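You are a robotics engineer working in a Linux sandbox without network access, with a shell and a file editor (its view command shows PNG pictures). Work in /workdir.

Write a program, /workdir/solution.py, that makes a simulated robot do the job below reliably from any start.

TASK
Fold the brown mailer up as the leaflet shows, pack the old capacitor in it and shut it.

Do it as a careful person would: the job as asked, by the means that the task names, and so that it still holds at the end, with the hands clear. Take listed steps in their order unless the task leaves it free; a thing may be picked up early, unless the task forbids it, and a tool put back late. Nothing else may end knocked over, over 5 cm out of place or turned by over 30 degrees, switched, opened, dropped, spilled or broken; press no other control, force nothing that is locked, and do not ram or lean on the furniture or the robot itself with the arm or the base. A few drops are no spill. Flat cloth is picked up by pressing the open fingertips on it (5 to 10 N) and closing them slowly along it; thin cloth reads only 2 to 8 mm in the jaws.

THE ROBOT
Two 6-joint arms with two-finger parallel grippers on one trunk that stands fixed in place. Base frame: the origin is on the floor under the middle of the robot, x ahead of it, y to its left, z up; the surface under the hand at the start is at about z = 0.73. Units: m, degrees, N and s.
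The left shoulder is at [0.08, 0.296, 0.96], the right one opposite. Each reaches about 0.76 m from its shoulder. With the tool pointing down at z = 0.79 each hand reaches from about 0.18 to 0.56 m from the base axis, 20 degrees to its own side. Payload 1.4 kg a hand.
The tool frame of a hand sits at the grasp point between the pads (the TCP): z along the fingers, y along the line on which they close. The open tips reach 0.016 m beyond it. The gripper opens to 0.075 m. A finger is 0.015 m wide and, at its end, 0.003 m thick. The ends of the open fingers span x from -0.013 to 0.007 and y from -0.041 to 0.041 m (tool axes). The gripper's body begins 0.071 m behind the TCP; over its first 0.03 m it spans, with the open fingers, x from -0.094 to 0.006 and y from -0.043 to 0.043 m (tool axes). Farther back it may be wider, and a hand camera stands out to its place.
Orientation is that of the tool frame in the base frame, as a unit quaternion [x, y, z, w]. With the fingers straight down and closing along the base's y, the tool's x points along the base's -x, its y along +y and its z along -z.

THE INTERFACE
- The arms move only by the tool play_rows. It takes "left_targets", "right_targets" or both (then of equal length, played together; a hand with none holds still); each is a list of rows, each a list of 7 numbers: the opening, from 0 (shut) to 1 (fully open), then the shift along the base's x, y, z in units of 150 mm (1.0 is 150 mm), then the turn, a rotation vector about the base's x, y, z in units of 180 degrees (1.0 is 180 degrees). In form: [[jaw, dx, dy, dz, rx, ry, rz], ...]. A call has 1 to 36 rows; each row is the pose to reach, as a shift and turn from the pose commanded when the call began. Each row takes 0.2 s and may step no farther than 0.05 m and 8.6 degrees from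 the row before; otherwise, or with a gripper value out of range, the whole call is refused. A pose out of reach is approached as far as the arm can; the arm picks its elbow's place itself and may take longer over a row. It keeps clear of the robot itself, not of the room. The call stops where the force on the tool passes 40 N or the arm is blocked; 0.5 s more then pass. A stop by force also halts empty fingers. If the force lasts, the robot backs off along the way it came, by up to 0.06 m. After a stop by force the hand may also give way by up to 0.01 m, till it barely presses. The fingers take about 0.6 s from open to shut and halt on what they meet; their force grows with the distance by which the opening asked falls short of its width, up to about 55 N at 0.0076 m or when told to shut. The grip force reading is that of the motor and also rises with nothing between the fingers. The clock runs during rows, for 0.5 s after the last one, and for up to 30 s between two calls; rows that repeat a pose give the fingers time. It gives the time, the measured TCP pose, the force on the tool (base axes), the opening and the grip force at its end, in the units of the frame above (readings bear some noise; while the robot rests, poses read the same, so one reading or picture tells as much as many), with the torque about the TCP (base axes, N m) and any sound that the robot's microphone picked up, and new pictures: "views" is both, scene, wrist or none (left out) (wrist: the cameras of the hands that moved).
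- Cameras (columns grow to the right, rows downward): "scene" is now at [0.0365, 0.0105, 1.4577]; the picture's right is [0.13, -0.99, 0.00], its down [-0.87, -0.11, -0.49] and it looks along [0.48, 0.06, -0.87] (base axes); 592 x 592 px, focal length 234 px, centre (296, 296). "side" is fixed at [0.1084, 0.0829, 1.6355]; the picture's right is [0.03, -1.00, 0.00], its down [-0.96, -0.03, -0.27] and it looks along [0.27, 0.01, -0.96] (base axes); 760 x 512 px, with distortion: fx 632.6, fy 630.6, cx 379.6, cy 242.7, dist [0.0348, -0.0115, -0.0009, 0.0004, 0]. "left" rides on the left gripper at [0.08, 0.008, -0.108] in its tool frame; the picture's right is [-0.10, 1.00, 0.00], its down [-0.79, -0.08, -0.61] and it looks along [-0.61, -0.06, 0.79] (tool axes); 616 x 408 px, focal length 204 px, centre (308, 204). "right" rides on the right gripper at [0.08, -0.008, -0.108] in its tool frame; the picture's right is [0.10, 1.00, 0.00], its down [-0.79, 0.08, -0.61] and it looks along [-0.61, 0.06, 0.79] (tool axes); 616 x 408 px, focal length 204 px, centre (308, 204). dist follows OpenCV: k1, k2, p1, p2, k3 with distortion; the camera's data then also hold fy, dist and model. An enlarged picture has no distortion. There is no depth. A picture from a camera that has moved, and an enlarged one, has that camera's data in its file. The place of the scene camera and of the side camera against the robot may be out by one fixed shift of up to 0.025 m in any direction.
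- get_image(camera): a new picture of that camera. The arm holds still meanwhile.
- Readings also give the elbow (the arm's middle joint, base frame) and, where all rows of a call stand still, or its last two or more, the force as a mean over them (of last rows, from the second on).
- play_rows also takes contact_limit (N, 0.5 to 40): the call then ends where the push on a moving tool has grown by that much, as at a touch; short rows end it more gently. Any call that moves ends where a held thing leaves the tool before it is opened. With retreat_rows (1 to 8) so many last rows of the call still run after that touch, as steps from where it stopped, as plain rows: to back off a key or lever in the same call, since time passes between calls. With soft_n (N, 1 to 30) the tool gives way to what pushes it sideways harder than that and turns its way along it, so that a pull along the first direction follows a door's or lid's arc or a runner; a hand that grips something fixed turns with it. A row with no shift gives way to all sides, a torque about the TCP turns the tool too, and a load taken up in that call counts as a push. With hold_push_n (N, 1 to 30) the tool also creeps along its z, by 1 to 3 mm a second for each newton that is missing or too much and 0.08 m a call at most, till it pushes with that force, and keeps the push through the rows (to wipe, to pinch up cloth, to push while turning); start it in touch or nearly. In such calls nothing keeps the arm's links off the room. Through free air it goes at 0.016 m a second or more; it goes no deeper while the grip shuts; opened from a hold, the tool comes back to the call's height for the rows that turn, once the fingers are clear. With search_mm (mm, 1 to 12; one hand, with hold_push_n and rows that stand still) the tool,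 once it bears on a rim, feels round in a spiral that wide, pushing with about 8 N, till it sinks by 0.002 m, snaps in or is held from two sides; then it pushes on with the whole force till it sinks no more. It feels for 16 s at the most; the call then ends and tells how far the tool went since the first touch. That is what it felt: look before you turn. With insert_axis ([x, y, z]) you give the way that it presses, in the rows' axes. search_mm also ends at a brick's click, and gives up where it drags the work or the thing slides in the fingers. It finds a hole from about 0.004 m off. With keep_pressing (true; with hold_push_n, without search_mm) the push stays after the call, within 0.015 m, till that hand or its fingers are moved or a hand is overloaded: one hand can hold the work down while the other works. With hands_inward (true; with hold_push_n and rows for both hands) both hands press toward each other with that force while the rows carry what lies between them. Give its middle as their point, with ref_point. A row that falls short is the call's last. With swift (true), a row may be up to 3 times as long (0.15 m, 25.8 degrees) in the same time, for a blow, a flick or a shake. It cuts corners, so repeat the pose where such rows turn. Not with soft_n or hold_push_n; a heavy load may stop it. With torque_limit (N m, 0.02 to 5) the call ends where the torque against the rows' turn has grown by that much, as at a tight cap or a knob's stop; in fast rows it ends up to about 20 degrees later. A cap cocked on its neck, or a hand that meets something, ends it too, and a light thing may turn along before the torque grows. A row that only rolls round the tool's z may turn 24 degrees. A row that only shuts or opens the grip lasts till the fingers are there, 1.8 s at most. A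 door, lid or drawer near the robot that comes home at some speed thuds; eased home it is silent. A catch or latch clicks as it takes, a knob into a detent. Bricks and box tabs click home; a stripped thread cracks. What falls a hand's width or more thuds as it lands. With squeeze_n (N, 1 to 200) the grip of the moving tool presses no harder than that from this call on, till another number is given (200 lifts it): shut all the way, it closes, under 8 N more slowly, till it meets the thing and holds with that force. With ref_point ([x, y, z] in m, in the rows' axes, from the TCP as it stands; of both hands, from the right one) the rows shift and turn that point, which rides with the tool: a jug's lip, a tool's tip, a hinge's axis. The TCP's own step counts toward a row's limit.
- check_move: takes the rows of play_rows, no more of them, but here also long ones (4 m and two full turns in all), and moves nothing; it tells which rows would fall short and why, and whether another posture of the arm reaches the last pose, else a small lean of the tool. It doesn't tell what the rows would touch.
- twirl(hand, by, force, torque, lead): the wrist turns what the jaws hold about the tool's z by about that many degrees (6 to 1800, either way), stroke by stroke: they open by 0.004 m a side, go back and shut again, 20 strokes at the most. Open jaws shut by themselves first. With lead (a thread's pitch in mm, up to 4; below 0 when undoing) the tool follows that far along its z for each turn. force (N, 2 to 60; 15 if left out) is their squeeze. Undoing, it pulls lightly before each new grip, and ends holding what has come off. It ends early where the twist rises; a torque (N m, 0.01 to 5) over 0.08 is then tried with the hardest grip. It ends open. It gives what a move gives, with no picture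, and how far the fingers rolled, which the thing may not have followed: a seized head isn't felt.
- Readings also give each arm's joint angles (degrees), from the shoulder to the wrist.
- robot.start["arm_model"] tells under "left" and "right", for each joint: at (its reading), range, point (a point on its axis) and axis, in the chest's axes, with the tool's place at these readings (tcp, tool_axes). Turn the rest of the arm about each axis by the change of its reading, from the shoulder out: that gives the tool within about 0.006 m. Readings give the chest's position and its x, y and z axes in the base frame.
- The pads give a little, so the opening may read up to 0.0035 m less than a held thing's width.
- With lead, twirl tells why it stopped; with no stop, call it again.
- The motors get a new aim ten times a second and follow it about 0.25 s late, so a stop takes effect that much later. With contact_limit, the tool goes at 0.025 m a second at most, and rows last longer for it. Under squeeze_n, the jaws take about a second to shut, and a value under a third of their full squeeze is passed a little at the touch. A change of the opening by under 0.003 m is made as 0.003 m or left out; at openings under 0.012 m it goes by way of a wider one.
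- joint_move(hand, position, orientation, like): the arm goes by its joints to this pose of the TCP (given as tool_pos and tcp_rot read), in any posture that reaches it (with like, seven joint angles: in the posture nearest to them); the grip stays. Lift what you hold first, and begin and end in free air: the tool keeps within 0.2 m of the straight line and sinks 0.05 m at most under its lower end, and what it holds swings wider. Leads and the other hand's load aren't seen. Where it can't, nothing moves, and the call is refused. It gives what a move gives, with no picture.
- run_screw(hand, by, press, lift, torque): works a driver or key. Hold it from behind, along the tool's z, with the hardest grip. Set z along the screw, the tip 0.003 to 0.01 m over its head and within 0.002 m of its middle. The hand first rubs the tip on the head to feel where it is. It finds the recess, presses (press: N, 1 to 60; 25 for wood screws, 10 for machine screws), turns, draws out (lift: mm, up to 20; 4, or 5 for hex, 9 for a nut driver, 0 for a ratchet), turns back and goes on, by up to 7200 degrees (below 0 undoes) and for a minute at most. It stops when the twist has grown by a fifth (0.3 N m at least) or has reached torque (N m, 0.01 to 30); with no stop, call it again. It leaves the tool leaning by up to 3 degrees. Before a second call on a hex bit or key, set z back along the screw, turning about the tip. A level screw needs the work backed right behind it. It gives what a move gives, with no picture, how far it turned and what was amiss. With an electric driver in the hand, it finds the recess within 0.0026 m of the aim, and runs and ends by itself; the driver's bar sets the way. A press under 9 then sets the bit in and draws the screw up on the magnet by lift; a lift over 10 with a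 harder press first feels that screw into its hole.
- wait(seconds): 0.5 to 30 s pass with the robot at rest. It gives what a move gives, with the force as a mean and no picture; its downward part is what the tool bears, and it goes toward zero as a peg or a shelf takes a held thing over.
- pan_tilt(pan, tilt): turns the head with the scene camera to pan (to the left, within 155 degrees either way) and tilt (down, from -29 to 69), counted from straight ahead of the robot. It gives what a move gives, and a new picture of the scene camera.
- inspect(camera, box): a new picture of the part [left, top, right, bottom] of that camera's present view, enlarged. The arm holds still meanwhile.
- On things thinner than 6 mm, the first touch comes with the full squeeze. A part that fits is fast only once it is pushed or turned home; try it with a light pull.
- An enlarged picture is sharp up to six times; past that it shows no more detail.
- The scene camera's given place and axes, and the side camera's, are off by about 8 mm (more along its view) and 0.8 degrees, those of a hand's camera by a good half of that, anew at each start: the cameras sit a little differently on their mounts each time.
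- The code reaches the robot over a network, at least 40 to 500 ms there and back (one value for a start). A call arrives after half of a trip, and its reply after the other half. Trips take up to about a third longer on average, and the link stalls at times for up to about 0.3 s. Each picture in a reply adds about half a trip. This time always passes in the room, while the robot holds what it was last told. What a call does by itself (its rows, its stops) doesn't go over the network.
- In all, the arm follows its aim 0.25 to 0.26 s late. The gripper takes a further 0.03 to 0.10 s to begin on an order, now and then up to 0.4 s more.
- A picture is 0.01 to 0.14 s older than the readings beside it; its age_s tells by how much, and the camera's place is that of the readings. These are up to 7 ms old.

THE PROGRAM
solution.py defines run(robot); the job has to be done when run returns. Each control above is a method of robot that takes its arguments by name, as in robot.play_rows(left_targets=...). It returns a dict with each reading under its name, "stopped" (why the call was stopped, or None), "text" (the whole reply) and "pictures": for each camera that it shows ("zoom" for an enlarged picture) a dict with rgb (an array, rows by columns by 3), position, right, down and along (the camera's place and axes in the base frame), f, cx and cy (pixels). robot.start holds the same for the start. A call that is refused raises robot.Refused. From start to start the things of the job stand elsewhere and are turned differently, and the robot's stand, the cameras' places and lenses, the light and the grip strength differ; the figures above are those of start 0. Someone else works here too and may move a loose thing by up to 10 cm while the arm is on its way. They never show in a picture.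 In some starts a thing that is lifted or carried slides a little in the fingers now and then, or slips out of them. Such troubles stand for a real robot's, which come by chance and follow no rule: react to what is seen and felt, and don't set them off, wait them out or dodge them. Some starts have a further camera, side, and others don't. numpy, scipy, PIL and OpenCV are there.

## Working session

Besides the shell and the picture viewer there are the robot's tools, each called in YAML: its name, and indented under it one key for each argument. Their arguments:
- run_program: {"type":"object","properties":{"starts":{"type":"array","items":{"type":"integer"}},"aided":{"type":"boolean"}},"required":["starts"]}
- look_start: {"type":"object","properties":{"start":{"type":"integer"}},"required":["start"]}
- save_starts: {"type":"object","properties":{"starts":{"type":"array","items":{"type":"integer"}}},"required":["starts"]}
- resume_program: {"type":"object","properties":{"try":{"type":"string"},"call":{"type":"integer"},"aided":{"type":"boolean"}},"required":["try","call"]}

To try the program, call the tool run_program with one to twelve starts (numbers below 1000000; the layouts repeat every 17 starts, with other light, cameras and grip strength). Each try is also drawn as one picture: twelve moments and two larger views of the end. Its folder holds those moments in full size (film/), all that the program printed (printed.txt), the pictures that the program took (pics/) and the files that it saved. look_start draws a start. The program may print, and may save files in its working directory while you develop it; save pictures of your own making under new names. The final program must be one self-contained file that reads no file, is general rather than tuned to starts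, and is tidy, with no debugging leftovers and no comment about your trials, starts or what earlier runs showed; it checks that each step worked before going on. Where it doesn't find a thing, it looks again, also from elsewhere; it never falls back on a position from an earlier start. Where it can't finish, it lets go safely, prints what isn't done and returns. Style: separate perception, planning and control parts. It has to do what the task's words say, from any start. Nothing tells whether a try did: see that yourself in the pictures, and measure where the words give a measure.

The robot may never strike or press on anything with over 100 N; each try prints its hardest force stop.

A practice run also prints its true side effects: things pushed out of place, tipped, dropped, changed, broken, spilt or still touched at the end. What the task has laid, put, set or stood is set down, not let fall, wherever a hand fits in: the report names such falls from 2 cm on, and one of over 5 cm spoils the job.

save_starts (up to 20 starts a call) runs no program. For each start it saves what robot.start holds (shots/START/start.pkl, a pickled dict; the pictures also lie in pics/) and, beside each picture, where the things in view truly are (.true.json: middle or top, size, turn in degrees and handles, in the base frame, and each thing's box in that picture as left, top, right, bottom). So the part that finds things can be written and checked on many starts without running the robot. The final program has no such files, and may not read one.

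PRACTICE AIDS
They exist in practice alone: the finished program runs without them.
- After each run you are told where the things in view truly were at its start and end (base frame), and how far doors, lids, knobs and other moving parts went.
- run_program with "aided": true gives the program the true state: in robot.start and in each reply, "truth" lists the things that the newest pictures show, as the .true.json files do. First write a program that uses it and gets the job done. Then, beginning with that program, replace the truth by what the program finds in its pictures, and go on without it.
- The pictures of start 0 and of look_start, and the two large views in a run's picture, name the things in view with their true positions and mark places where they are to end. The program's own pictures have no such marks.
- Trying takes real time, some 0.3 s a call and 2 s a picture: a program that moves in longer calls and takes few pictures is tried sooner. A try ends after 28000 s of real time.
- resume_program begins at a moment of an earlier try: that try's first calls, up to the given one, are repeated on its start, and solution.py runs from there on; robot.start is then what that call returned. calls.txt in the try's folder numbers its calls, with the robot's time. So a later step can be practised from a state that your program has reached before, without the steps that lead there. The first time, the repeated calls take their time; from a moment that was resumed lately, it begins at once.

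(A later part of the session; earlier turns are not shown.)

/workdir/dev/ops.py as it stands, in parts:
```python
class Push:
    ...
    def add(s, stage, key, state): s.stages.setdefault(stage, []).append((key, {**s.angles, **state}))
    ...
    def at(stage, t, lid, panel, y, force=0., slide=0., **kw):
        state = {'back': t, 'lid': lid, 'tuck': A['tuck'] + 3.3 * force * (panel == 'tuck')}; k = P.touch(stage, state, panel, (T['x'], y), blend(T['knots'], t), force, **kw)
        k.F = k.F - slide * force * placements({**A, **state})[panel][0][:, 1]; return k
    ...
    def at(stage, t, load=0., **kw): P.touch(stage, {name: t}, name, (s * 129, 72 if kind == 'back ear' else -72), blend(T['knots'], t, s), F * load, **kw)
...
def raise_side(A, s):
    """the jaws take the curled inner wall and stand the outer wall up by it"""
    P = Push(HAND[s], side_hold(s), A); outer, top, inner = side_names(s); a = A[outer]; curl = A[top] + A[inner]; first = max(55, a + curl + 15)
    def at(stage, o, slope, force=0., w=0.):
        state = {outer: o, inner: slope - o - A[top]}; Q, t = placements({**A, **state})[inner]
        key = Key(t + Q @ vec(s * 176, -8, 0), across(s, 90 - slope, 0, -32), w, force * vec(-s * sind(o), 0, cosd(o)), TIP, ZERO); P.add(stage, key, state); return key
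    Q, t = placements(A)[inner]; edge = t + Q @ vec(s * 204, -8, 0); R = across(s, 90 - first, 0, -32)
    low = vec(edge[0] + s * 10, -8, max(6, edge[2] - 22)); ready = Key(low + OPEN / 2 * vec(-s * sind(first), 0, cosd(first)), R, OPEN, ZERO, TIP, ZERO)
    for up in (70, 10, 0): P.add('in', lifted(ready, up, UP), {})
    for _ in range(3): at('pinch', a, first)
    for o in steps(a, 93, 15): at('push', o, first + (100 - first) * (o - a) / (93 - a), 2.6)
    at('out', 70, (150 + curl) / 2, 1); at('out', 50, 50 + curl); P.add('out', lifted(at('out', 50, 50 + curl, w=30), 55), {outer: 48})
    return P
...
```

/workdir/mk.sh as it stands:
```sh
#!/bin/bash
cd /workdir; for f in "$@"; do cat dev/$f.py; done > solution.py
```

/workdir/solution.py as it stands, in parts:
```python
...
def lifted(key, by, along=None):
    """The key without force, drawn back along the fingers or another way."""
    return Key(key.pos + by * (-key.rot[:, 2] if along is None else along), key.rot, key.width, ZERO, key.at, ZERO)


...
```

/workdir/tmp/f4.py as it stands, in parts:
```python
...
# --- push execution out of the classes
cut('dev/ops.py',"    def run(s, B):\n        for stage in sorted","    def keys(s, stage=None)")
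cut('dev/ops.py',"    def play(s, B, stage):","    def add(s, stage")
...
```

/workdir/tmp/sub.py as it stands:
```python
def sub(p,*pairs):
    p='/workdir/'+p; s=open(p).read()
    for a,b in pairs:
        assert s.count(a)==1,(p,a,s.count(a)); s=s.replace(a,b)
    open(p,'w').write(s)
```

```bash
cd /workdir; ls runs/085_start120 runs/085_start120/film runs/085_start120/pics | head -80; grep -n "" runs/085_start120/calls.txt | sed -n 415,470p | cut -c1-200
```

```text
runs/085_start120:
calls.txt
data.pkl
film
film.png
log.txt
pics
printed.txt
solution.py
states.pkl

runs/085_start120/film:
00_0s.png
01_46s.png
02_82s.png
03_140s.png
04_229s.png
05_362s.png
06_502s.png
07_691s.png
08_855s.png
09_1058s.png
10_1240s.png
11_1488s.png

runs/085_start120/pics:
425_zoom.json
425_zoom.png
431_zoom.json
431_zoom.png
432_zoom.json
432_zoom.png
433_zoom.json
433_zoom.png
434_zoom.json
434_zoom.png
436_zoom.json
436_zoom.png
451_zoom.json
451_zoom.png
452_zoom.json
452_zoom.png
453_zoom.json
453_zoom.png
454_zoom.json
454_zoom.png
456_zoom.json
456_zoom.png
471_zoom.json
471_zoom.png
472_zoom.json
472_zoom.png
473_zoom.json
473_zoom.png
474_zoom.json
474_zoom.png
476_zoom.json
476_zoom.png
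509_zoom.json
509_zoom.png
510_zoom.json
510_zoom.png
511_zoom.json
511_zoom.png
512_zoom.json
512_zoom.png
515_zoom.json
515_zoom.png
544_zoom.json
544_zoom.png
545_zoom.json
545_zoom.png
546_zoom.json
546_zoom.png
547_zoom.json
547_zoom.png
549_zoom.json
549_zoom.png
565_zoom.json
565_zoom.png
415:415 982.1 s inspect
416:416 982.9 s inspect
417:417 984.8 s inspect
418:418 989.1 s play_rows
419:419 989.6 s inspect
420:420 993.4 s play_rows
421:421 997.6 s play_rows
422:422 1000.0 s play_rows
423:423 1001.3 s play_rows
424:424 1002.7 s play_rows
425:425 1005.0 s play_rows
426:426 1006.5 s wait
427:427 1010.4 s play_rows
428:428 1011.8 s play_rows
429:429 1013.2 s play_rows
430:430 1015.2 s play_rows
431:431 1016.8 s wait
432:432 1018.0 s play_rows
433:433 1019.5 s wait
434:434 1021.1 s play_rows
435:435 1022.6 s wait
436:436 1023.8 s play_rows
437:437 1025.3 s wait
438:438 1026.5 s play_rows
439:439 1028.0 s wait
440:440 1029.2 s play_rows
441:441 1030.7 s wait
442:442 1031.8 s play_rows
443:443 1033.3 s wait
444:444 1034.6 s play_rows
445:445 1036.1 s wait
446:446 1037.3 s joint_move
447:447 1042.5 s play_rows
448:448 1043.8 s joint_move
449:449 1047.6 s play_rows
450:450 1049.2 s wait
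451:451 1049.7 s inspect
452:452 1050.4 s inspect
453:453 1051.2 s inspect
454:454 1053.7 s inspect
455:455 1058.0 s play_rows
456:456 1058.5 s inspect
457:457 1062.3 s play_rows
458:458 1066.7 s play_rows
459:459 1069.0 s play_rows
460:460 1070.4 s play_rows
461:461 1071.8 s play_rows
462:462 1074.3 s play_rows
463:463 1075.7 s play_rows
464:464 1077.2 s play_rows
465:465 1078.6 s play_rows
466:466 1080.5 s play_rows
467:467 1082.5 s play_rows
468:468 1084.1 s wait
469:469 1085.3 s play_rows
470:470 1087.9 s play_rows
```

```bash
cd /workdir; PYTHONPATH=tmp python3 - <<'E'
from sub import sub
sub('dev/ops.py',
 ("    at('out', 70, (150 + curl) / 2, 1); at('out', 50, 50 + curl); P.add('out', lifted(at('out', 50, 50 + curl, w=30), 55), {outer: 48})",
  "    rest = min(curl, 43); at('out', 70, (150 + rest) / 2, 1); at('out', 50, 50 + rest); P.add('out', lifted(at('out', 50, 50 + rest, w=30), 55), {outer: 48})"))
E
./mk.sh core box see survey plan shape crease slide push can ops calib sense job dbg res120; python3 -m py_compile solution.py && echo ok
```

```text
ok
```

resume_program:
  try: "083_start120"
  call: 369
  aided: true

```text
start 120: the program ran to its end; ended at 1470 s after 272 calls; force stops 0; side effects: none; picture: runs/086_start120/film.png
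truly, at the start (base frame, m): brown mailer middle [0.527, 0.273, 0.731], turned 144.0 degrees; old capacitor middle [0.43, -0.101, 0.746], turned -170.0 degrees; brown mailer inside top [0.525, 0.27, 0.733], turned 144.0 degrees; brown mailer right lid wing middle [0.353, 0.202, 0.731], turned to 0.0 degrees (shut 90.0, open 0.0); brown mailer right back ear middle [0.39, 0.275, 0.731], turned to 0.0 degrees (shut 90.0, open 0.0); brown mailer right inner wall middle [0.384, 0.375, 0.731], turned to 0.0 degrees (shut 90.0, open 0.0); brown mailer right wall top middle [0.407, 0.359, 0.731], turned to 0.0 degrees (shut 90.0, open 0.0); brown mailer right outer wall middle [0.431, 0.342, 0.731], turned to -0.0 degrees (shut 90.0, open 0.0); brown mailer lid middle [0.435, 0.145, 0.731], turned to -0.0 degrees (shut 90.0, open 0.0); brown mailer back wall middle [0.481, 0.208, 0.731], turned to -0.0 degrees (shut 90.0, open 0.0); brown mailer tuck flap middle [0.392, 0.085, 0.731], turned to -0.0 degrees (shut 90.0, open 0.0); brown mailer right front ear middle [0.481, 0.402, 0.731], turned to -0.0 degrees (shut 90.0, open 0.0); brown mailer front wall middle [0.573, 0.337, 0.731], turned to 0.0 degrees (shut 90.0, open 0.0); brown mailer left lid wing middle [0.516, 0.085, 0.731], turned to 0.0 degrees (shut 90.0, open 0.0); brown mailer left back ear middle [0.574, 0.143, 0.731], turned to 0.0 degrees (shut 90.0, open 0.0); brown mailer left outer wall middle [0.624, 0.203, 0.731], turned to -0.0 degrees (shut 90.0, open 0.0)
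truly, at the end (base frame, m): brown mailer middle [0.424, -0.013, 0.731], turned -96.0 degrees; old capacitor middle [0.411, -0.025, 0.749], turned -96.0 degrees; brown mailer inside top [0.428, -0.013, 0.733], turned -96.0 degrees; brown mailer right wall top middle [0.415, -0.102, 0.782], turned to 93.5 degrees (shut 90.0, open 0.0); brown mailer right outer wall middle [0.415, -0.106, 0.757], turned to 89.5 degrees (shut 90.0, open 0.0); brown mailer right front ear middle [0.384, -0.099, 0.756], turned to 89.5 degrees (shut 90.0, open 0.0); brown mailer right lid wing middle [0.416, -0.094, 0.762], turned to 90.1 degrees (shut 90.0, open 0.0); brown mailer right inner wall middle [0.415, -0.098, 0.757], turned to 85.7 degrees (shut 90.0, open 0.0); brown mailer left wall top middle [0.434, 0.077, 0.783], turned to 83.1 degrees (shut 90.0, open 0.0); brown mailer right back ear middle [0.445, -0.105, 0.755], turned to 89.5 degrees (shut 90.0, open 0.0); brown mailer left front ear middle [0.403, 0.08, 0.756], turned to 89.5 degrees (shut 90.0, open 0.0); brown mailer left outer wall middle [0.434, 0.081, 0.757], turned to 89.5 degrees (shut 90.0, open 0.0); brown mailer left lid wing middle [0.433, 0.069, 0.762], turned to 89.3 degrees (shut 90.0, open 0.0); brown mailer left inner wall middle [0.433, 0.073, 0.758], turned to 96.0 degrees (shut 90.0, open 0.0); brown mailer left back ear middle [0.463, 0.074, 0.755], turned to 89.5 degrees (shut 90.0, open 0.0); brown mailer lid middle [0.425, -0.013, 0.78], turned to 91.5 degrees (shut 90.0, open 0.0)
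truly, parts that move: brown mailer right lid wing turns from 90 (shut) to 0 (open) degrees: 0 at the start, 0 to 167.9 on the way, 90.1 at the end; brown mailer right back ear turns from 90 (shut) to 0 (open) degrees: 0 at the start, 0 to 94.8 on the way, 89.5 at the end; brown mailer right inner wall turns from 90 (shut) to 0 (open) degrees: 0 at the start, 0 to 131.5 on the way, 85.7 at the end; brown mailer right wall top turns from 90 (shut) to 0 (open) degrees: 0 at the start, -1.3 to 95 on the way, 93.5 at the end; brown mailer right outer wall turns from 90 (shut) to 0 (open) degrees: -0 at the start, -0 to 90.7 on the way, 89.5 at the end; brown mailer lid turns from 90 (shut) to 0 (open) degrees: -0 at the start, -21.2 to 91.5 on the way, 91.5 at the end; brown mailer back wall turns from 90 (shut) to 0 (open) degrees: -0 at the start, -0 to 91.5 on the way, 91.1 at the end; brown mailer tuck flap turns from 90 (shut) to 0 (open) degrees: -0 at the start, -0 to 114.1 on the way, 88 at the end
The mailer is folded, packed and shut.
t 1467 real 1082 dict_values([1, 1, 2, 2, 1, 2, 1, 1]) fw=88 bw=92 l=93 tf=86 rfe=90 rbe=90 row=90 rwt=90 riw=90 rlw=94 lfe=90 lbe=90 low=89 lwt=90 liw=90 llw=89
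```

```bash
cd /workdir; sed -n 1,60p runs/086_start120/log.txt | cut -c1-220; grep -c FAILED runs/086_start120/log.txt
```

```text
room 304 -350
   = 420,2 yaw -94.1 can 368,-303 0 fw=83 bw=74 tf=23 rfe=-39 rbe=96 riw=82 lfe=87 lbe=87 liw=24 call 12 #0 ag 0.79
## folding the ears call 12 @888
  fitted 6 [[0, -8, 0], [16, -8, 0], [16, -8, 0], [0, 0, 0]]
   confirm 0.96 0.96 0 0
   hold p -44,18,12 e 4,1,5 F -1,-1,-12 | fw=83 bw=73 tf=22 rfe=-39 rbe=95 riw=81 lfe=87 lbe=87 liw=26 @901
   in p 112,-88,20 e -2,0,4 F -1,1,-5 |  @907
   push p 58,-40,22 e -1,-9,0 F 0,-1,2 | rfe=162 @916
   out p 130,-52,77 e 0,-1,1 F 1,-1,2 | rfe=88 @924
   = 420,2 yaw -94.0 can 368,-303 0 fw=83 bw=74 tf=23 rfe=86 rbe=96 riw=82 lfe=87 lbe=86 liw=25 call 30 #1 ag 0.75
## setting the walls upright call 30 @938
   confirm 0.97 0.97 0 0
   hold p -28,-7,11 e 2,2,4 F 0,0,-15 |  @950
   in p 109,116,98 e 0,0,-1 F -2,1,-2 |  @957
   push p 110,74,109 e 2,-4,-3 F -2,0,-1 | bw=86 @959
   out p 154,87,156 e 0,-2,0 F 1,0,2 |  @964
   = 420,2 yaw -94.0 can 368,-303 0 fw=83 bw=86 tf=23 rfe=87 rbe=95 riw=82 lfe=87 lbe=87 liw=24 call 47 #2 ag 0.78
## raising the sides call 47 @976
   confirm 0.98 0.98 0 0
   hold p -24,-8,12 e 6,1,5 F -1,-1,-13 |  @988
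   in p 132,-8,28 e 1,0,0 F 0,0,-1 w 74 | fw=87 rfe=81 @995
   pinch p 148,-5,27 e 0,3,0 F 0,0,1 w 30 | rfe=53 @997
   push p 89,-7,83 e 3,1,-1 F -3,-1,2 w 2 | fw=82 rfe=92 row=91 riw=11 @1003
   out p 126,-37,119 e -1,0,1 F 0,-1,3 w 30 | rfe=88 row=49 riw=39 @1009
   = 419,2 yaw -94.1 can 368,-303 0 fw=83 bw=86 tf=22 rfe=86 rbe=98 row=49 riw=41 lfe=87 lbe=86 liw=25 call 66 #3 ag 0.72
## rolling the sides call 66 @1022
  tight {'press': '2,91,135,25,45'}
   confirm 0.97 0.97 0 0
   hold p -29,-7,11 e 1,2,5 F 0,0,-17 |  @1035
   in p 141,-6,76 e 2,0,1 F -4,3,-6 w 50 |  @1042
   push p 65,-11,68 e -2,-5,-5 F -3,1,-4 w 50 | row=84 rwt=4 riw=83 @1046
   roll p 64,-15,51 e 2,-9,-10 F -1,1,-4 w 50 | row=77 rwt=7 riw=113 @1050
   wipe p 55,-21,42 e -20,-10,9 F 5,5,-11 w 50 | fw=85 rfe=103 row=86 @1052
   squeeze p 80,-18,29 e -1,-7,-4 F 1,0,-1 w 12 | rfe=90 rbe=90 row=91 rwt=35 riw=132 @1054
   hold p -116,-10,10 e 0,2,3 F 0,0,-16 | rwt=57 riw=122 @1063
   grip p 85,-18,28 e 2,-7,-1 F 0,2,-4 w 8 |  @1065
   open p 82,-18,26 e -3,-7,-2 F 8,1,1 w 50 | rwt=54 @1067
   turn p 82,-16,24 e -3,-5,-4 F 7,1,1 w 70 | rwt=59 riw=121 @1071
   press p 88,45,58 e -3,-4,-1 F 7,0,-1 w 70 |  @1072
   press p 86,46,57 e -5,-3,0 F 5,0,-9 w 71 | rwt=68 riw=112 @1074
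   press p 86,47,55 e -6,-2,0 F 3,1,-21 w 71 | fw=88 bw=88 rwt=87 riw=93 @1076
   out p 86,12,122 e 2,-1,-3 F -1,-2,3 w 70 |  @1079
   = 420,1 yaw -93.7 can 368,-303 0 fw=88 bw=89 tf=22 rfe=90 rbe=90 row=90 rwt=90 riw=90 lfe=87 lbe=86 lwt=-3 liw=25 call 97 #4 ag 0.75
## raising the sides call 97 @1091
   confirm 0.96 0.96 0 0
   hold p 26,-9,9 e -4,0,2 F 2,-1,-12 |  @1104
   in p -179,-10,27 e 1,-2,0 F 2,2,-3 w 75 |  @1110
   pinch p -167,-10,22 e -2,-2,-1 F 2,2,-4 w 35 | low=2 lwt=2 liw=29 @1115
   push p -91,-12,80 e -5,-4,-4 F 3,-1,2 w 2 | lfe=90 lbe=90 low=90 lwt=-1 liw=12 @1120
   out p -152,-37,114 e 1,0,1 F -1,-1,3 w 30 | lfe=87 low=49 liw=21 @1127
   = 420,1 yaw -93.4 can 368,-303 0 fw=88 bw=88 tf=22 rfe=90 rbe=90 row=90 rwt=90 riw=90 lfe=87 lbe=87 low=49 lwt=-4 liw=24 call 118 #5 ag 0.70
## rolling the sides call 118 @1139
  tight {'press': '-1,91,133,18,45'}
   confirm 0.96 0.96 0 0
   hold p 25,-10,9 e -5,-1,2 F 3,-2,-11 | lbe=87 @1152
   in p -148,-8,69 e 2,-2,-1 F -1,0,1 w 50 |  @1158
   push p -73,-8,81 e 3,-2,-2 F 3,1,-3 w 50 | lfe=90 lbe=90 low=90 lwt=9 liw=43 @1164
   roll p -63,-8,58 e -1,-2,-3 F 2,0,-6 w 50 | lwt=17 liw=87 @1168
   wipe p -72,-27,25 e 3,-16,-8 F -6,2,-4 w 50 | liw=138 @1170
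   squeeze p -84,-23,24 e -3,-12,-9 F -1,0,0 w 11 | lwt=44 liw=129 box -3,0,1 y0 t0 @1173
0
```

View /workdir/runs/086_start120/film.png

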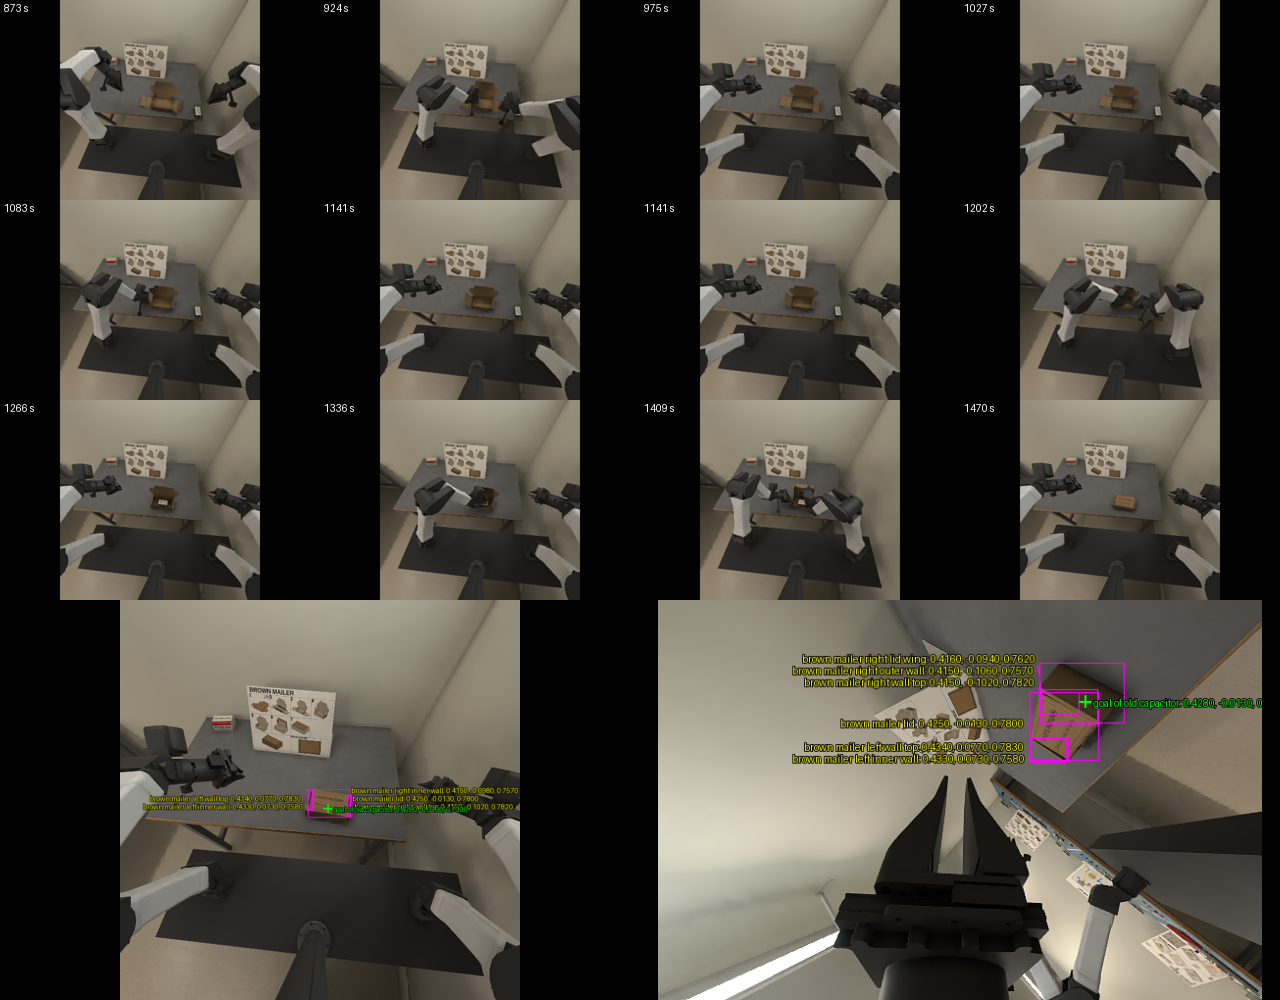

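```bash
cd /workdir; python3 tidy.py solution.py; wc -l solution.py; python3 tmp/lint.py solution.py | grep -v "undefined top\|nodef\|\*\*$\| key \| at "; diff old/tidy083.py solution.py; cd tmp; time OMP_NUM_THREADS=1 timeout 550 python3 dry2.py ../solution.py 0 1 2 3 4 5 6 7 8 9 10 11 12 13 14 15 16 2>&1 | tail -30
```

```text
3854 lines; longest 710 ; unused: ['run']
3863 solution.py
1971 pinch up params [True, False] 
unknown attrs ['Refused', 'accumulate', 'as_matrix', 'as_quat', 'as_rotvec', 'default_rng', 'filled', 'findall', 'from_matrix', 'from_quat', 'from_rotvec', 'magnitude', 'query', 'search', 'uniform']
attrs never read ['run']
2206c2206,2207
<     A stage is a list of (key, the creases' angles then), in the mailer's frame.
---
>     A stage is a list of (key, the creases' angles then), in the mailer's frame. The hand is to keep off the panels
>     named in `shun`.
2214a2216
>         self.shun = []
2297c2299
<     """A fingertip swings an ear round its upright crease."""
---
>     """A fingertip swings an ear round its upright crease; an ear that has sprung back too far is pushed harder."""
2301a2304,2306
>     force = 2 if start < 40 else 3
>     if kind == 'front ear':
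>         push.shun = [('inner', side)]
2310c2315
<             2 * load,
---
>             force * load,
2359,2361c2364,2367
<     at('out', 70, (150 + curl) / 2, 1)
<     at('out', 50, 50 + curl)
<     push.add('out', lifted(at('out', 50, 50 + curl, width=30), 55), {outer: 48})
---
>     rest = min(curl, 43)
>     at('out', 70, (150 + rest) / 2, 1)
>     at('out', 50, 50 + rest)
>     push.add('out', lifted(at('out', 50, 50 + rest, width=30), 55), {outer: 48})
2733a2740
>     shunned = [mailer_cloud(push.angles, [name]) for name in push.shun]
2755a2763
>         past = [hand_gap((cloud - key.tcp()) @ key.rot, key.width).min() + 2 for cloud in shunned for key in keys]
2757c2765
<             reach_margin, hold_margin, table - 8, (body - 30) / 2, box + meant[0],
---
>             reach_margin, hold_margin, table - 8, (body - 30) / 2, box + meant[0], past,
3771c3779
<     if angles['outer', side] < 30 and INNER[side].angle(angles) < 85:
---
>     if angles['outer', side] < (30 if INNER[side].angle(angles) < 85 else 8):
2 The mailer is folded, packed and shut.
    383 calls 17 s [1, 5, 4, 2, 1, 4, 2, 2, 2, 1, 2, 1, 1, 1]
3 The mailer is folded, packed and shut.
    377 calls 16 s [1, 5, 4, 2, 1, 4, 2, 2, 2, 1, 2, 1, 1, 1]
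4 The mailer is folded, packed and shut.
    371 calls 14 s [1, 5, 3, 2, 1, 4, 2, 2, 2, 1, 2, 1, 1, 1]
5 The mailer is folded, packed and shut.
    396 calls 16 s [1, 5, 4, 4, 1, 4, 2, 2, 2, 1, 2, 1, 1, 1]
6 The mailer is folded, packed and shut.
    396 calls 17 s [1, 6, 4, 3, 1, 4, 2, 2, 2, 1, 2, 1, 1, 1]
7 The mailer is folded, packed and shut.
    387 calls 16 s [1, 5, 3, 4, 1, 4, 2, 2, 2, 1, 2, 1, 1, 1]
8 The mailer is folded, packed and shut.
    369 calls 14 s [1, 5, 3, 2, 1, 4, 2, 2, 2, 1, 2, 1, 1, 1]
9 The mailer is folded, packed and shut.
    370 calls 15 s [1, 5, 3, 2, 1, 4, 2, 2, 2, 1, 2, 1, 1, 1]
10 The mailer is folded, packed and shut.
    396 calls 14 s [1, 5, 4, 4, 1, 4, 2, 2, 2, 1, 2, 1, 1, 1]
11 The mailer is folded, packed and shut.
    393 calls 15 s [1, 7, 4, 2, 1, 4, 2, 2, 2, 1, 2, 1, 1, 1]
12 The mailer is folded, packed and shut.
    389 calls 14 s [1, 5, 3, 4, 1, 4, 2, 2, 2, 1, 2, 1, 1, 1]
13 The mailer is folded, packed and shut.
    376 calls 14 s [1, 5, 4, 2, 1, 4, 2, 2, 2, 1, 2, 1, 1, 1]
14 The mailer is folded, packed and shut.
    375 calls 16 s [1, 5, 3, 2, 1, 4, 2, 2, 2, 1, 2, 1, 1, 1]
15 The mailer is folded, packed and shut.
    372 calls 15 s [1, 5, 3, 2, 1, 4, 2, 2, 2, 1, 2, 1, 1, 1]
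16 The mailer is folded, packed and shut.
    407 calls 30 s [1, 7, 6, 2, 1, 4, 2, 2, 2, 1, 2, 1, 1, 1]
real	4m41.308s
user	4m36.270s
sys	0m0.677s
```

run_program:
  starts: [137,138,139,140,141,142,143,144,145,146,148,150]
  aided: false

```text
start 137: the program ran to its end; ended at 1391 s after 731 calls; force stops 1, the hardest at 40 N; side effects: none; picture: runs/087_start137/film.png
truly, at the start (base frame, m): brown mailer middle [0.527, 0.273, 0.731], turned 144.0 degrees; old capacitor middle [0.43, -0.101, 0.746], turned -170.0 degrees; brown mailer inside top [0.525, 0.27, 0.733], turned 144.0 degrees; brown mailer right lid wing middle [0.353, 0.202, 0.731], turned to 0.0 degrees (shut 90.0, open 0.0); brown mailer right back ear middle [0.39, 0.275, 0.731], turned to 0.0 degrees (shut 90.0, open 0.0); brown mailer right inner wall middle [0.384, 0.375, 0.731], turned to 0.0 degrees (shut 90.0, open 0.0); brown mailer right wall top middle [0.407, 0.359, 0.731], turned to 0.0 degrees (shut 90.0, open 0.0); brown mailer right outer wall middle [0.431, 0.342, 0.731], turned to -0.0 degrees (shut 90.0, open 0.0); brown mailer lid middle [0.435, 0.145, 0.731], turned to -0.0 degrees (shut 90.0, open 0.0); brown mailer back wall middle [0.481, 0.208, 0.731], turned to -0.0 degrees (shut 90.0, open 0.0); brown mailer tuck flap middle [0.392, 0.085, 0.731], turned to -0.0 degrees (shut 90.0, open 0.0); brown mailer right front ear middle [0.481, 0.402, 0.731], turned to -0.0 degrees (shut 90.0, open 0.0); brown mailer front wall middle [0.573, 0.337, 0.731], turned to 0.0 degrees (shut 90.0, open 0.0); brown mailer left lid wing middle [0.516, 0.085, 0.731], turned to 0.0 degrees (shut 90.0, open 0.0); brown mailer left back ear middle [0.574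, 0.143, 0.731], turned to 0.0 degrees (shut 90.0, open 0.0)
truly, at the end (base frame, m): brown mailer middle [0.407, -0.009, 0.731], turned -87.0 degrees; old capacitor middle [0.398, -0.026, 0.749], turned -83.0 degrees; brown mailer inside top [0.411, -0.009, 0.733], turned -87.0 degrees; brown mailer right wall top middle [0.411, -0.099, 0.782], turned to 93.1 degrees (shut 90.0, open 0.0); brown mailer right front ear middle [0.38, -0.1, 0.756], turned to 89.5 degrees (shut 90.0, open 0.0); brown mailer right outer wall middle [0.411, -0.102, 0.757], turned to 89.5 degrees (shut 90.0, open 0.0); brown mailer right lid wing middle [0.411, -0.091, 0.762], turned to 88.7 degrees (shut 90.0, open 0.0); brown mailer right inner wall middle [0.411, -0.095, 0.757], turned to 86.1 degrees (shut 90.0, open 0.0); brown mailer left wall top middle [0.402, 0.081, 0.783], turned to 83.7 degrees (shut 90.0, open 0.0); brown mailer right back ear middle [0.441, -0.097, 0.755], turned to 89.5 degrees (shut 90.0, open 0.0); brown mailer left front ear middle [0.372, 0.08, 0.756], turned to 89.5 degrees (shut 90.0, open 0.0); brown mailer left outer wall middle [0.402, 0.085, 0.757], turned to 89.5 degrees (shut 90.0, open 0.0); brown mailer left inner wall middle [0.403, 0.078, 0.758], turned to 95.5 degrees (shut 90.0, open 0.0); brown mailer left lid wing middle [0.403, 0.074, 0.762], turned to 88.8 degrees (shut 90.0, open 0.0); brown mailer left back ear middle [0.432, 0.083, 0.755], turned to 89.5 degrees (shut 90.0, open 0.0); brown mailer lid middle [0.407, -0.009, 0.78], turned to 91.5 degrees (shut 90.0, open 0.0)
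truly, parts that move: brown mailer right lid wing turns from 90 (shut) to 0 (open) degrees: 0 at the start, 0 to 166.3 on the way, 88.7 at the end; brown mailer right back ear turns from 90 (shut) to 0 (open) degrees: 0 at the start, -42.8 to 153.4 on the way, 89.5 at the end; brown mailer right inner wall turns from 90 (shut) to 0 (open) degrees: 0 at the start, -0.1 to 133.2 on the way, 86.1 at the end; brown mailer right wall top turns from 90 (shut) to 0 (open) degrees: 0 at the start, -1.5 to 95.1 on the way, 93.1 at the end; brown mailer right outer wall turns from 90 (shut) to 0 (open) degrees: -0 at the start, -0.1 to 90.7 on the way, 89.5 at the end; brown mailer lid turns from 90 (shut) to 0 (open) degrees: -0 at the start, -25 to 91.5 on the way, 91.5 at the end; brown mailer back wall turns from 90 (shut) to 0 (open) degrees: -0 at the start, -0 to 153.4 on the way, 91.1 at the end; brown mailer tuck flap turns from 90 (shut) to 0 (open) degrees: -0 at the start, -0 to 114.2 on the way, 88 at the end
Trouble in sliding the mailer: stopped in row 14 (left hand): the force on the tool passed its limit at 40 N (the readings are from after the stop); the commanded pose is now the measured one.
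Trouble in rolling the sides: the tabs did not click.
The mailer is folded, packed and shut.

start 138: the program ran to its end; ended at 1184 s after 612 calls; force stops 0; side effects: none; picture: runs/087_start138/film.png
truly, at the start (base frame, m): brown mailer middle [0.372, 0.198, 0.731], turned 178.0 degrees; old capacitor middle [0.529, -0.173, 0.746], turned -155.0 degrees; brown mailer inside top [0.372, 0.194, 0.733], turned 178.0 degrees; brown mailer front wall middle [0.374, 0.277, 0.731], turned to 0.0 degrees (shut 90.0, open 0.0); brown mailer right front ear middle [0.261, 0.279, 0.731], turned to -0.0 degrees (shut 90.0, open 0.0); brown mailer right outer wall middle [0.253, 0.201, 0.731], turned to -0.0 degrees (shut 90.0, open 0.0); brown mailer right wall top middle [0.224, 0.202, 0.731], turned to -0.0 degrees (shut 90.0, open 0.0); brown mailer right inner wall middle [0.196, 0.203, 0.731], turned to -0.0 degrees (shut 90.0, open 0.0); brown mailer right back ear middle [0.257, 0.123, 0.731], turned to 0.0 degrees (shut 90.0, open 0.0); brown mailer back wall middle [0.37, 0.118, 0.731], turned to -0.0 degrees (shut 90.0, open 0.0); brown mailer tuck flap middle [0.365, -0.034, 0.731], turned to -0.0 degrees (shut 90.0, open 0.0); brown mailer right lid wing middle [0.267, 0.042, 0.731], turned to 0.0 degrees (shut 90.0, open 0.0); brown mailer left front ear middle [0.487, 0.273, 0.731], turned to -0.0 degrees (shut 90.0, open 0.0); brown mailer lid middle [0.368, 0.041, 0.731], turned to -0.0 degrees (shut 90.0, open 0.0); brown mailer left outer wall middle [0.491, 0.195, 0.731], turned to -0.0 degrees (shut 90.0, open 0.0); brown mailer left back ear middle [0.483, 0.117, 0.731], turned to 0.0 degrees (shut 90.0, open 0.0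)
truly, at the end (base frame, m): brown mailer middle [0.397, -0.011, 0.731], turned -103.0 degrees; old capacitor middle [0.392, -0.024, 0.749], turned -101.0 degrees; brown mailer inside top [0.401, -0.011, 0.733], turned -103.0 degrees; brown mailer right wall top middle [0.378, -0.099, 0.782], turned to 89.7 degrees (shut 90.0, open 0.0); brown mailer right outer wall middle [0.377, -0.102, 0.757], turned to 89.4 degrees (shut 90.0, open 0.0); brown mailer right back ear middle [0.407, -0.105, 0.755], turned to 89.5 degrees (shut 90.0, open 0.0); brown mailer right lid wing middle [0.379, -0.091, 0.762], turned to 88.7 degrees (shut 90.0, open 0.0); brown mailer right inner wall middle [0.378, -0.095, 0.757], turned to 89.5 degrees (shut 90.0, open 0.0); brown mailer right front ear middle [0.347, -0.092, 0.756], turned to 89.5 degrees (shut 90.0, open 0.0); brown mailer left wall top middle [0.417, 0.077, 0.783], turned to 78.8 degrees (shut 90.0, open 0.0); brown mailer left front ear middle [0.387, 0.084, 0.756], turned to 89.5 degrees (shut 90.0, open 0.0); brown mailer left outer wall middle [0.418, 0.081, 0.757], turned to 89.6 degrees (shut 90.0, open 0.0); brown mailer left inner wall middle [0.416, 0.074, 0.759], turned to 100.2 degrees (shut 90.0, open 0.0); brown mailer left lid wing middle [0.416, 0.07, 0.762], turned to 88.8 degrees (shut 90.0, open 0.0); brown mailer left back ear middle [0.446, 0.071, 0.755], turned to 89.5 degrees (shut 90.0, open 0.0); brown mailer lid middle [0.398, -0.011, 0.78], turned to 91.5 degrees (shut 90.0, open 0.0)
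truly, parts that move: brown mailer front wall turns from 90 (shut) to 0 (open) degrees: 0 at the start, 0 to 160.9 on the way, 89.3 at the end; brown mailer right front ear turns from 90 (shut) to 0 (open) degrees: -0 at the start, -78 to 161.3 on the way, 89.5 at the end; brown mailer right outer wall turns from 90 (shut) to 0 (open) degrees: -0 at the start, -0.1 to 90.7 on the way, 89.4 at the end; brown mailer right wall top turns from 90 (shut) to 0 (open) degrees: -0 at the start, -0.8 to 91.2 on the way, 89.7 at the end; brown mailer right inner wall turns from 90 (shut) to 0 (open) degrees: -0 at the start, -0 to 128.1 on the way, 89.5 at the end; brown mailer right back ear turns from 90 (shut) to 0 (open) degrees: 0 at the start, -34.1 to 154.3 on the way, 89.5 at the end; brown mailer back wall turns from 90 (shut) to 0 (open) degrees: -0 at the start, -0.1 to 151 on the way, 91.1 at the end; brown mailer tuck flap turns from 90 (shut) to 0 (open) degrees: -0 at the start, -0 to 120.3 on the way, 88 at the end
The mailer is folded, packed and shut.

start 139: the program ran to its end; ended at 1338 s after 596 calls; force stops 0; side effects: none; picture: runs/087_start139/film.png
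truly, at the start (base frame, m): brown mailer middle [0.392, 0.292, 0.731], turned -158.0 degrees; old capacitor middle [0.355, -0.083, 0.746], turned 35.0 degrees; brown mailer inside top [0.393, 0.288, 0.733], turned -158.0 degrees; brown mailer right front ear middle [0.257, 0.321, 0.731], turned to -0.0 degrees (shut 90.0, open 0.0); brown mailer front wall middle [0.362, 0.365, 0.731], turned to 0.0 degrees (shut 90.0, open 0.0); brown mailer right outer wall middle [0.282, 0.247, 0.731], turned to -0.0 degrees (shut 90.0, open 0.0); brown mailer right wall top middle [0.255, 0.236, 0.731], turned to -0.0 degrees (shut 90.0, open 0.0); brown mailer right inner wall middle [0.229, 0.225, 0.731], turned to -0.0 degrees (shut 90.0, open 0.0); brown mailer right lid wing middle [0.359, 0.107, 0.731], turned to 0.0 degrees (shut 90.0, open 0.0); brown mailer right back ear middle [0.316, 0.177, 0.731], turned to 0.0 degrees (shut 90.0, open 0.0); brown mailer back wall middle [0.422, 0.218, 0.731], turned to -0.0 degrees (shut 90.0, open 0.0); brown mailer left front ear middle [0.467, 0.407, 0.731], turned to -0.0 degrees (shut 90.0, open 0.0); brown mailer left outer wall middle [0.502, 0.337, 0.731], turned to -0.0 degrees (shut 90.0, open 0.0); brown mailer tuck flap middle [0.479, 0.077, 0.731], turned to -0.0 degrees (shut 90.0, open 0.0); brown mailer left wall top middle [0.529, 0.348, 0.731], turned to 0.0 degrees (shut 90.0, open 0.0); brown mailer lid middle [0.451, 0.146, 0.731], turned to -0.0 degrees (shut 90.0, open 0.0)
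truly, at the end (base frame, m): brown mailer middle [0.416, -0.014, 0.731], turned -100.0 degrees; old capacitor middle [0.409, -0.009, 0.749], turned 78.0 degrees; brown mailer inside top [0.42, -0.015, 0.733], turned -100.0 degrees; brown mailer right wall top middle [0.4, -0.103, 0.783], turned to 84.8 degrees (shut 90.0, open 0.0); brown mailer right front ear middle [0.37, -0.097, 0.756], turned to 89.5 degrees (shut 90.0, open 0.0); brown mailer right outer wall middle [0.4, -0.106, 0.757], turned to 89.5 degrees (shut 90.0, open 0.0); brown mailer left wall top middle [0.431, 0.075, 0.783], turned to 87.3 degrees (shut 90.0, open 0.0); brown mailer right lid wing middle [0.402, -0.095, 0.762], turned to 88.8 degrees (shut 90.0, open 0.0); brown mailer right inner wall middle [0.401, -0.099, 0.758], turned to 94.4 degrees (shut 90.0, open 0.0); brown mailer right back ear middle [0.43, -0.108, 0.755], turned to 89.5 degrees (shut 90.0, open 0.0); brown mailer left front ear middle [0.401, 0.08, 0.756], turned to 89.5 degrees (shut 90.0, open 0.0); brown mailer left outer wall middle [0.432, 0.078, 0.757], turned to 89.4 degrees (shut 90.0, open 0.0); brown mailer left lid wing middle [0.43, 0.067, 0.762], turned to 88.8 degrees (shut 90.0, open 0.0); brown mailer left inner wall middle [0.43, 0.071, 0.758], turned to 91.9 degrees (shut 90.0, open 0.0); brown mailer left back ear middle [0.461, 0.07, 0.755], turned to 89.5 degrees (shut 90.0, open 0.0); brown mailer lid middle [0.416, -0.014, 0.78], turned to 91.5 degrees (shut 90.0, open 0.0)
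truly, parts that move: brown mailer right front ear turns from 90 (shut) to 0 (open) degrees: -0 at the start, -77.3 to 163.1 on the way, 89.5 at the end; brown mailer front wall turns from 90 (shut) to 0 (open) degrees: 0 at the start, 0 to 160.7 on the way, 89.3 at the end; brown mailer right outer wall turns from 90 (shut) to 0 (open) degrees: -0 at the start, -0.1 to 90.6 on the way, 89.5 at the end; brown mailer right wall top turns from 90 (shut) to 0 (open) degrees: -0 at the start, -1.5 to 86.3 on the way, 84.8 at the end; brown mailer right inner wall turns from 90 (shut) to 0 (open) degrees: -0 at the start, -0 to 134.6 on the way, 94.4 at the end; brown mailer right lid wing turns from 90 (shut) to 0 (open) degrees: 0 at the start, 0 to 165.2 on the way, 88.8 at the end; brown mailer right back ear turns from 90 (shut) to 0 (open) degrees: 0 at the start, -52.2 to 154.4 on the way, 89.5 at the end; brown mailer back wall turns from 90 (shut) to 0 (open) degrees: -0 at the start, -0 to 155.9 on the way, 91.1 at the end
The mailer is folded, packed and shut.

start 140: the program ran to its end; ended at 1195 s after 603 calls; force stops 0; side effects: none; picture: runs/087_start140/film.png
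truly, at the start (base frame, m): brown mailer middle [0.404, 0.347, 0.731], turned -131.0 degrees; old capacitor middle [0.528, 0.028, 0.746], turned -68.0 degrees; brown mailer inside top [0.407, 0.344, 0.733], turned -131.0 degrees; brown mailer right front ear middle [0.27, 0.313, 0.731], turned to -0.0 degrees (shut 90.0, open 0.0); brown mailer front wall middle [0.344, 0.399, 0.731], turned to 0.0 degrees (shut 90.0, open 0.0); brown mailer right outer wall middle [0.325, 0.258, 0.731], turned to -0.0 degrees (shut 90.0, open 0.0); brown mailer right wall top middle [0.306, 0.236, 0.731], turned to 0.0 degrees (shut 90.0, open 0.0); brown mailer right inner wall middle [0.287, 0.215, 0.731], turned to 0.0 degrees (shut 90.0, open 0.0); brown mailer right back ear middle [0.388, 0.21, 0.731], turned to 0.0 degrees (shut 90.0, open 0.0); brown mailer left front ear middle [0.42, 0.484, 0.731], turned to -0.0 degrees (shut 90.0, open 0.0); brown mailer back wall middle [0.463, 0.295, 0.731], turned to -0.0 degrees (shut 90.0, open 0.0); brown mailer left outer wall middle [0.482, 0.437, 0.731], turned to -0.0 degrees (shut 90.0, open 0.0); brown mailer left wall top middle [0.501, 0.458, 0.731], turned to 0.0 degrees (shut 90.0, open 0.0); brown mailer right lid wing middle [0.457, 0.167, 0.731], turned to 0.0 degrees (shut 90.0, open 0.0); brown mailer left back ear middle [0.537, 0.381, 0.731], turned to 0.0 degrees (shut 90.0, open 0.0); brown mailer lid middle [0.522, 0.243, 0.731], turned to -0.0 degrees (shut 90.0, open 0.0)
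truly, at the end (base frame, m): brown mailer middle [0.4, -0.014, 0.731], turned -92.0 degrees; old capacitor middle [0.399, -0.009, 0.749], turned 82.0 degrees; brown mailer inside top [0.404, -0.014, 0.733], turned -92.0 degrees; brown mailer right wall top middle [0.398, -0.104, 0.783], turned to 88.1 degrees (shut 90.0, open 0.0); brown mailer right front ear middle [0.367, -0.103, 0.756], turned to 89.5 degrees (shut 90.0, open 0.0); brown mailer right outer wall middle [0.398, -0.107, 0.757], turned to 89.4 degrees (shut 90.0, open 0.0); brown mailer right lid wing middle [0.399, -0.096, 0.762], turned to 89.4 degrees (shut 90.0, open 0.0); brown mailer right inner wall middle [0.398, -0.1, 0.758], turned to 91.1 degrees (shut 90.0, open 0.0); brown mailer right back ear middle [0.428, -0.105, 0.755], turned to 89.5 degrees (shut 90.0, open 0.0); brown mailer left wall top middle [0.403, 0.077, 0.783], turned to 85.4 degrees (shut 90.0, open 0.0); brown mailer left outer wall middle [0.403, 0.08, 0.757], turned to 89.5 degrees (shut 90.0, open 0.0); brown mailer left front ear middle [0.372, 0.077, 0.756], turned to 89.5 degrees (shut 90.0, open 0.0); brown mailer lid middle [0.401, -0.014, 0.78], turned to 91.5 degrees (shut 90.0, open 0.0); brown mailer left inner wall middle [0.403, 0.073, 0.758], turned to 93.7 degrees (shut 90.0, open 0.0); brown mailer left lid wing middle [0.403, 0.069, 0.762], turned to 88.8 degrees (shut 90.0, open 0.0); brown mailer left back ear middle [0.433, 0.076, 0.755], turned to 89.5 degrees (shut 90.0, open 0.0)
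truly, parts that move: brown mailer right front ear turns from 90 (shut) to 0 (open) degrees: -0 at the start, -51.6 to 163.4 on the way, 89.5 at the end; brown mailer front wall turns from 90 (shut) to 0 (open) degrees: 0 at the start, 0 to 156 on the way, 89.3 at the end; brown mailer right outer wall turns from 90 (shut) to 0 (open) degrees: -0 at the start, -0.1 to 90.6 on the way, 89.4 at the end; brown mailer right wall top turns from 90 (shut) to 0 (open) degrees: 0 at the start, -1.3 to 89.6 on the way, 88.1 at the end; brown mailer right inner wall turns from 90 (shut) to 0 (open) degrees: 0 at the start, -0.1 to 131.8 on the way, 91.1 at the end; brown mailer right back ear turns from 90 (shut) to 0 (open) degrees: 0 at the start, -48.3 to 157.5 on the way, 89.5 at the end; brown mailer left front ear turns from 90 (shut) to 0 (open) degrees: -0 at the start, -51.6 to 159.3 on the way, 89.5 at the end; brown mailer back wall turns from 90 (shut) to 0 (open) degrees: -0 at the start, -0 to 154.9 on the way, 91.1 at the end
Trouble in moving the capacitor aside: the capacitor slipped out of the jaws.
The mailer is folded, packed and shut.

start 141: the program ran to its end; ended at 1208 s after 613 calls; force stops 0; side effects: none; picture: runs/087_start141/film.png
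truly, at the start (base frame, m): brown mailer middle [0.504, 0.256, 0.731], turned -103.0 degrees; old capacitor middle [0.443, 0.006, 0.746], turned -22.0 degrees; brown mailer inside top [0.508, 0.255, 0.733], turned -103.0 degrees; brown mailer left front ear middle [0.453, 0.384, 0.731], turned to -0.0 degrees (shut 90.0, open 0.0); brown mailer front wall middle [0.426, 0.273, 0.731], turned to 0.0 degrees (shut 90.0, open 0.0); brown mailer left outer wall middle [0.53, 0.372, 0.731], turned to -0.0 degrees (shut 90.0, open 0.0); brown mailer left wall top middle [0.536, 0.4, 0.731], turned to 0.0 degrees (shut 90.0, open 0.0); brown mailer right front ear middle [0.402, 0.163, 0.731], turned to -0.0 degrees (shut 90.0, open 0.0); brown mailer left inner wall middle [0.543, 0.428, 0.731], turned to 0.0 degrees (shut 90.0, open 0.0); brown mailer right outer wall middle [0.477, 0.14, 0.731], turned to -0.0 degrees (shut 90.0, open 0.0); brown mailer left back ear middle [0.605, 0.349, 0.731], turned to 0.0 degrees (shut 90.0, open 0.0); brown mailer back wall middle [0.581, 0.238, 0.731], turned to -0.0 degrees (shut 90.0, open 0.0); brown mailer right wall top middle [0.471, 0.112, 0.731], turned to 0.0 degrees (shut 90.0, open 0.0); brown mailer right inner wall middle [0.465, 0.084, 0.731], turned to 0.0 degrees (shut 90.0, open 0.0); brown mailer right back ear middle [0.555, 0.128, 0.731], turned to 0.0 degrees (shut 90.0, open 0.0)
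truly, at the end (base frame, m): brown mailer middle [0.391, -0.005, 0.731], turned -75.0 degrees; old capacitor middle [0.387, -0.007, 0.749], turned 115.0 degrees; brown mailer inside top [0.395, -0.003, 0.733], turned -75.0 degrees; brown mailer left wall top middle [0.367, 0.082, 0.783], turned to 80.3 degrees (shut 90.0, open 0.0); brown mailer left outer wall middle [0.367, 0.086, 0.757], turned to 89.5 degrees (shut 90.0, open 0.0); brown mailer left back ear middle [0.397, 0.09, 0.755], turned to 89.5 degrees (shut 90.0, open 0.0); brown mailer left inner wall middle [0.368, 0.079, 0.759], turned to 98.8 degrees (shut 90.0, open 0.0); brown mailer left lid wing middle [0.37, 0.073, 0.762], turned to 94.4 degrees (shut 90.0, open 0.0); brown mailer left front ear middle [0.338, 0.074, 0.756], turned to 89.5 degrees (shut 90.0, open 0.0); brown mailer right wall top middle [0.415, -0.092, 0.782], turned to 90.0 degrees (shut 90.0, open 0.0); brown mailer right front ear middle [0.386, -0.1, 0.756], turned to 89.5 degrees (shut 90.0, open 0.0); brown mailer right outer wall middle [0.416, -0.095, 0.757], turned to 89.4 degrees (shut 90.0, open 0.0); brown mailer right lid wing middle [0.414, -0.084, 0.762], turned to 88.7 degrees (shut 90.0, open 0.0); brown mailer right inner wall middle [0.414, -0.088, 0.757], turned to 89.2 degrees (shut 90.0, open 0.0); brown mailer right back ear middle [0.444, -0.083, 0.755], turned to 89.5 degrees (shut 90.0, open 0.0); brown mailer front wall middle [0.339, -0.019, 0.757], turned to 89.3 degrees (shut 90.0, open 0.0)
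truly, parts that move: brown mailer left front ear turns from 90 (shut) to 0 (open) degrees: -0 at the start, -62 to 160.3 on the way, 89.5 at the end; brown mailer front wall turns from 90 (shut) to 0 (open) degrees: 0 at the start, 0 to 159.1 on the way, 89.3 at the end; brown mailer left outer wall turns from 90 (shut) to 0 (open) degrees: -0 at the start, -0.1 to 90.7 on the way, 89.5 at the end; brown mailer left wall top turns from 90 (shut) to 0 (open) degrees: 0 at the start, -1.5 to 81.8 on the way, 80.3 at the end; brown mailer right front ear turns from 90 (shut) to 0 (open) degrees: -0 at the start, -62 to 165.7 on the way, 89.5 at the end; brown mailer left inner wall turns from 90 (shut) to 0 (open) degrees: 0 at the start, 0 to 138.5 on the way, 98.8 at the end; brown mailer right outer wall turns from 90 (shut) to 0 (open) degrees: -0 at the start, -2.6 to 90.7 on the way, 89.4 at the end; brown mailer left back ear turns from 90 (shut) to 0 (open) degrees: 0 at the start, -54.3 to 154.2 on the way, 89.5 at the end
The mailer is folded, packed and shut.

start 142: the program ran to its end; ended at 1131 s after 616 calls; force stops 0; side effects: none; picture: runs/087_start142/film.png
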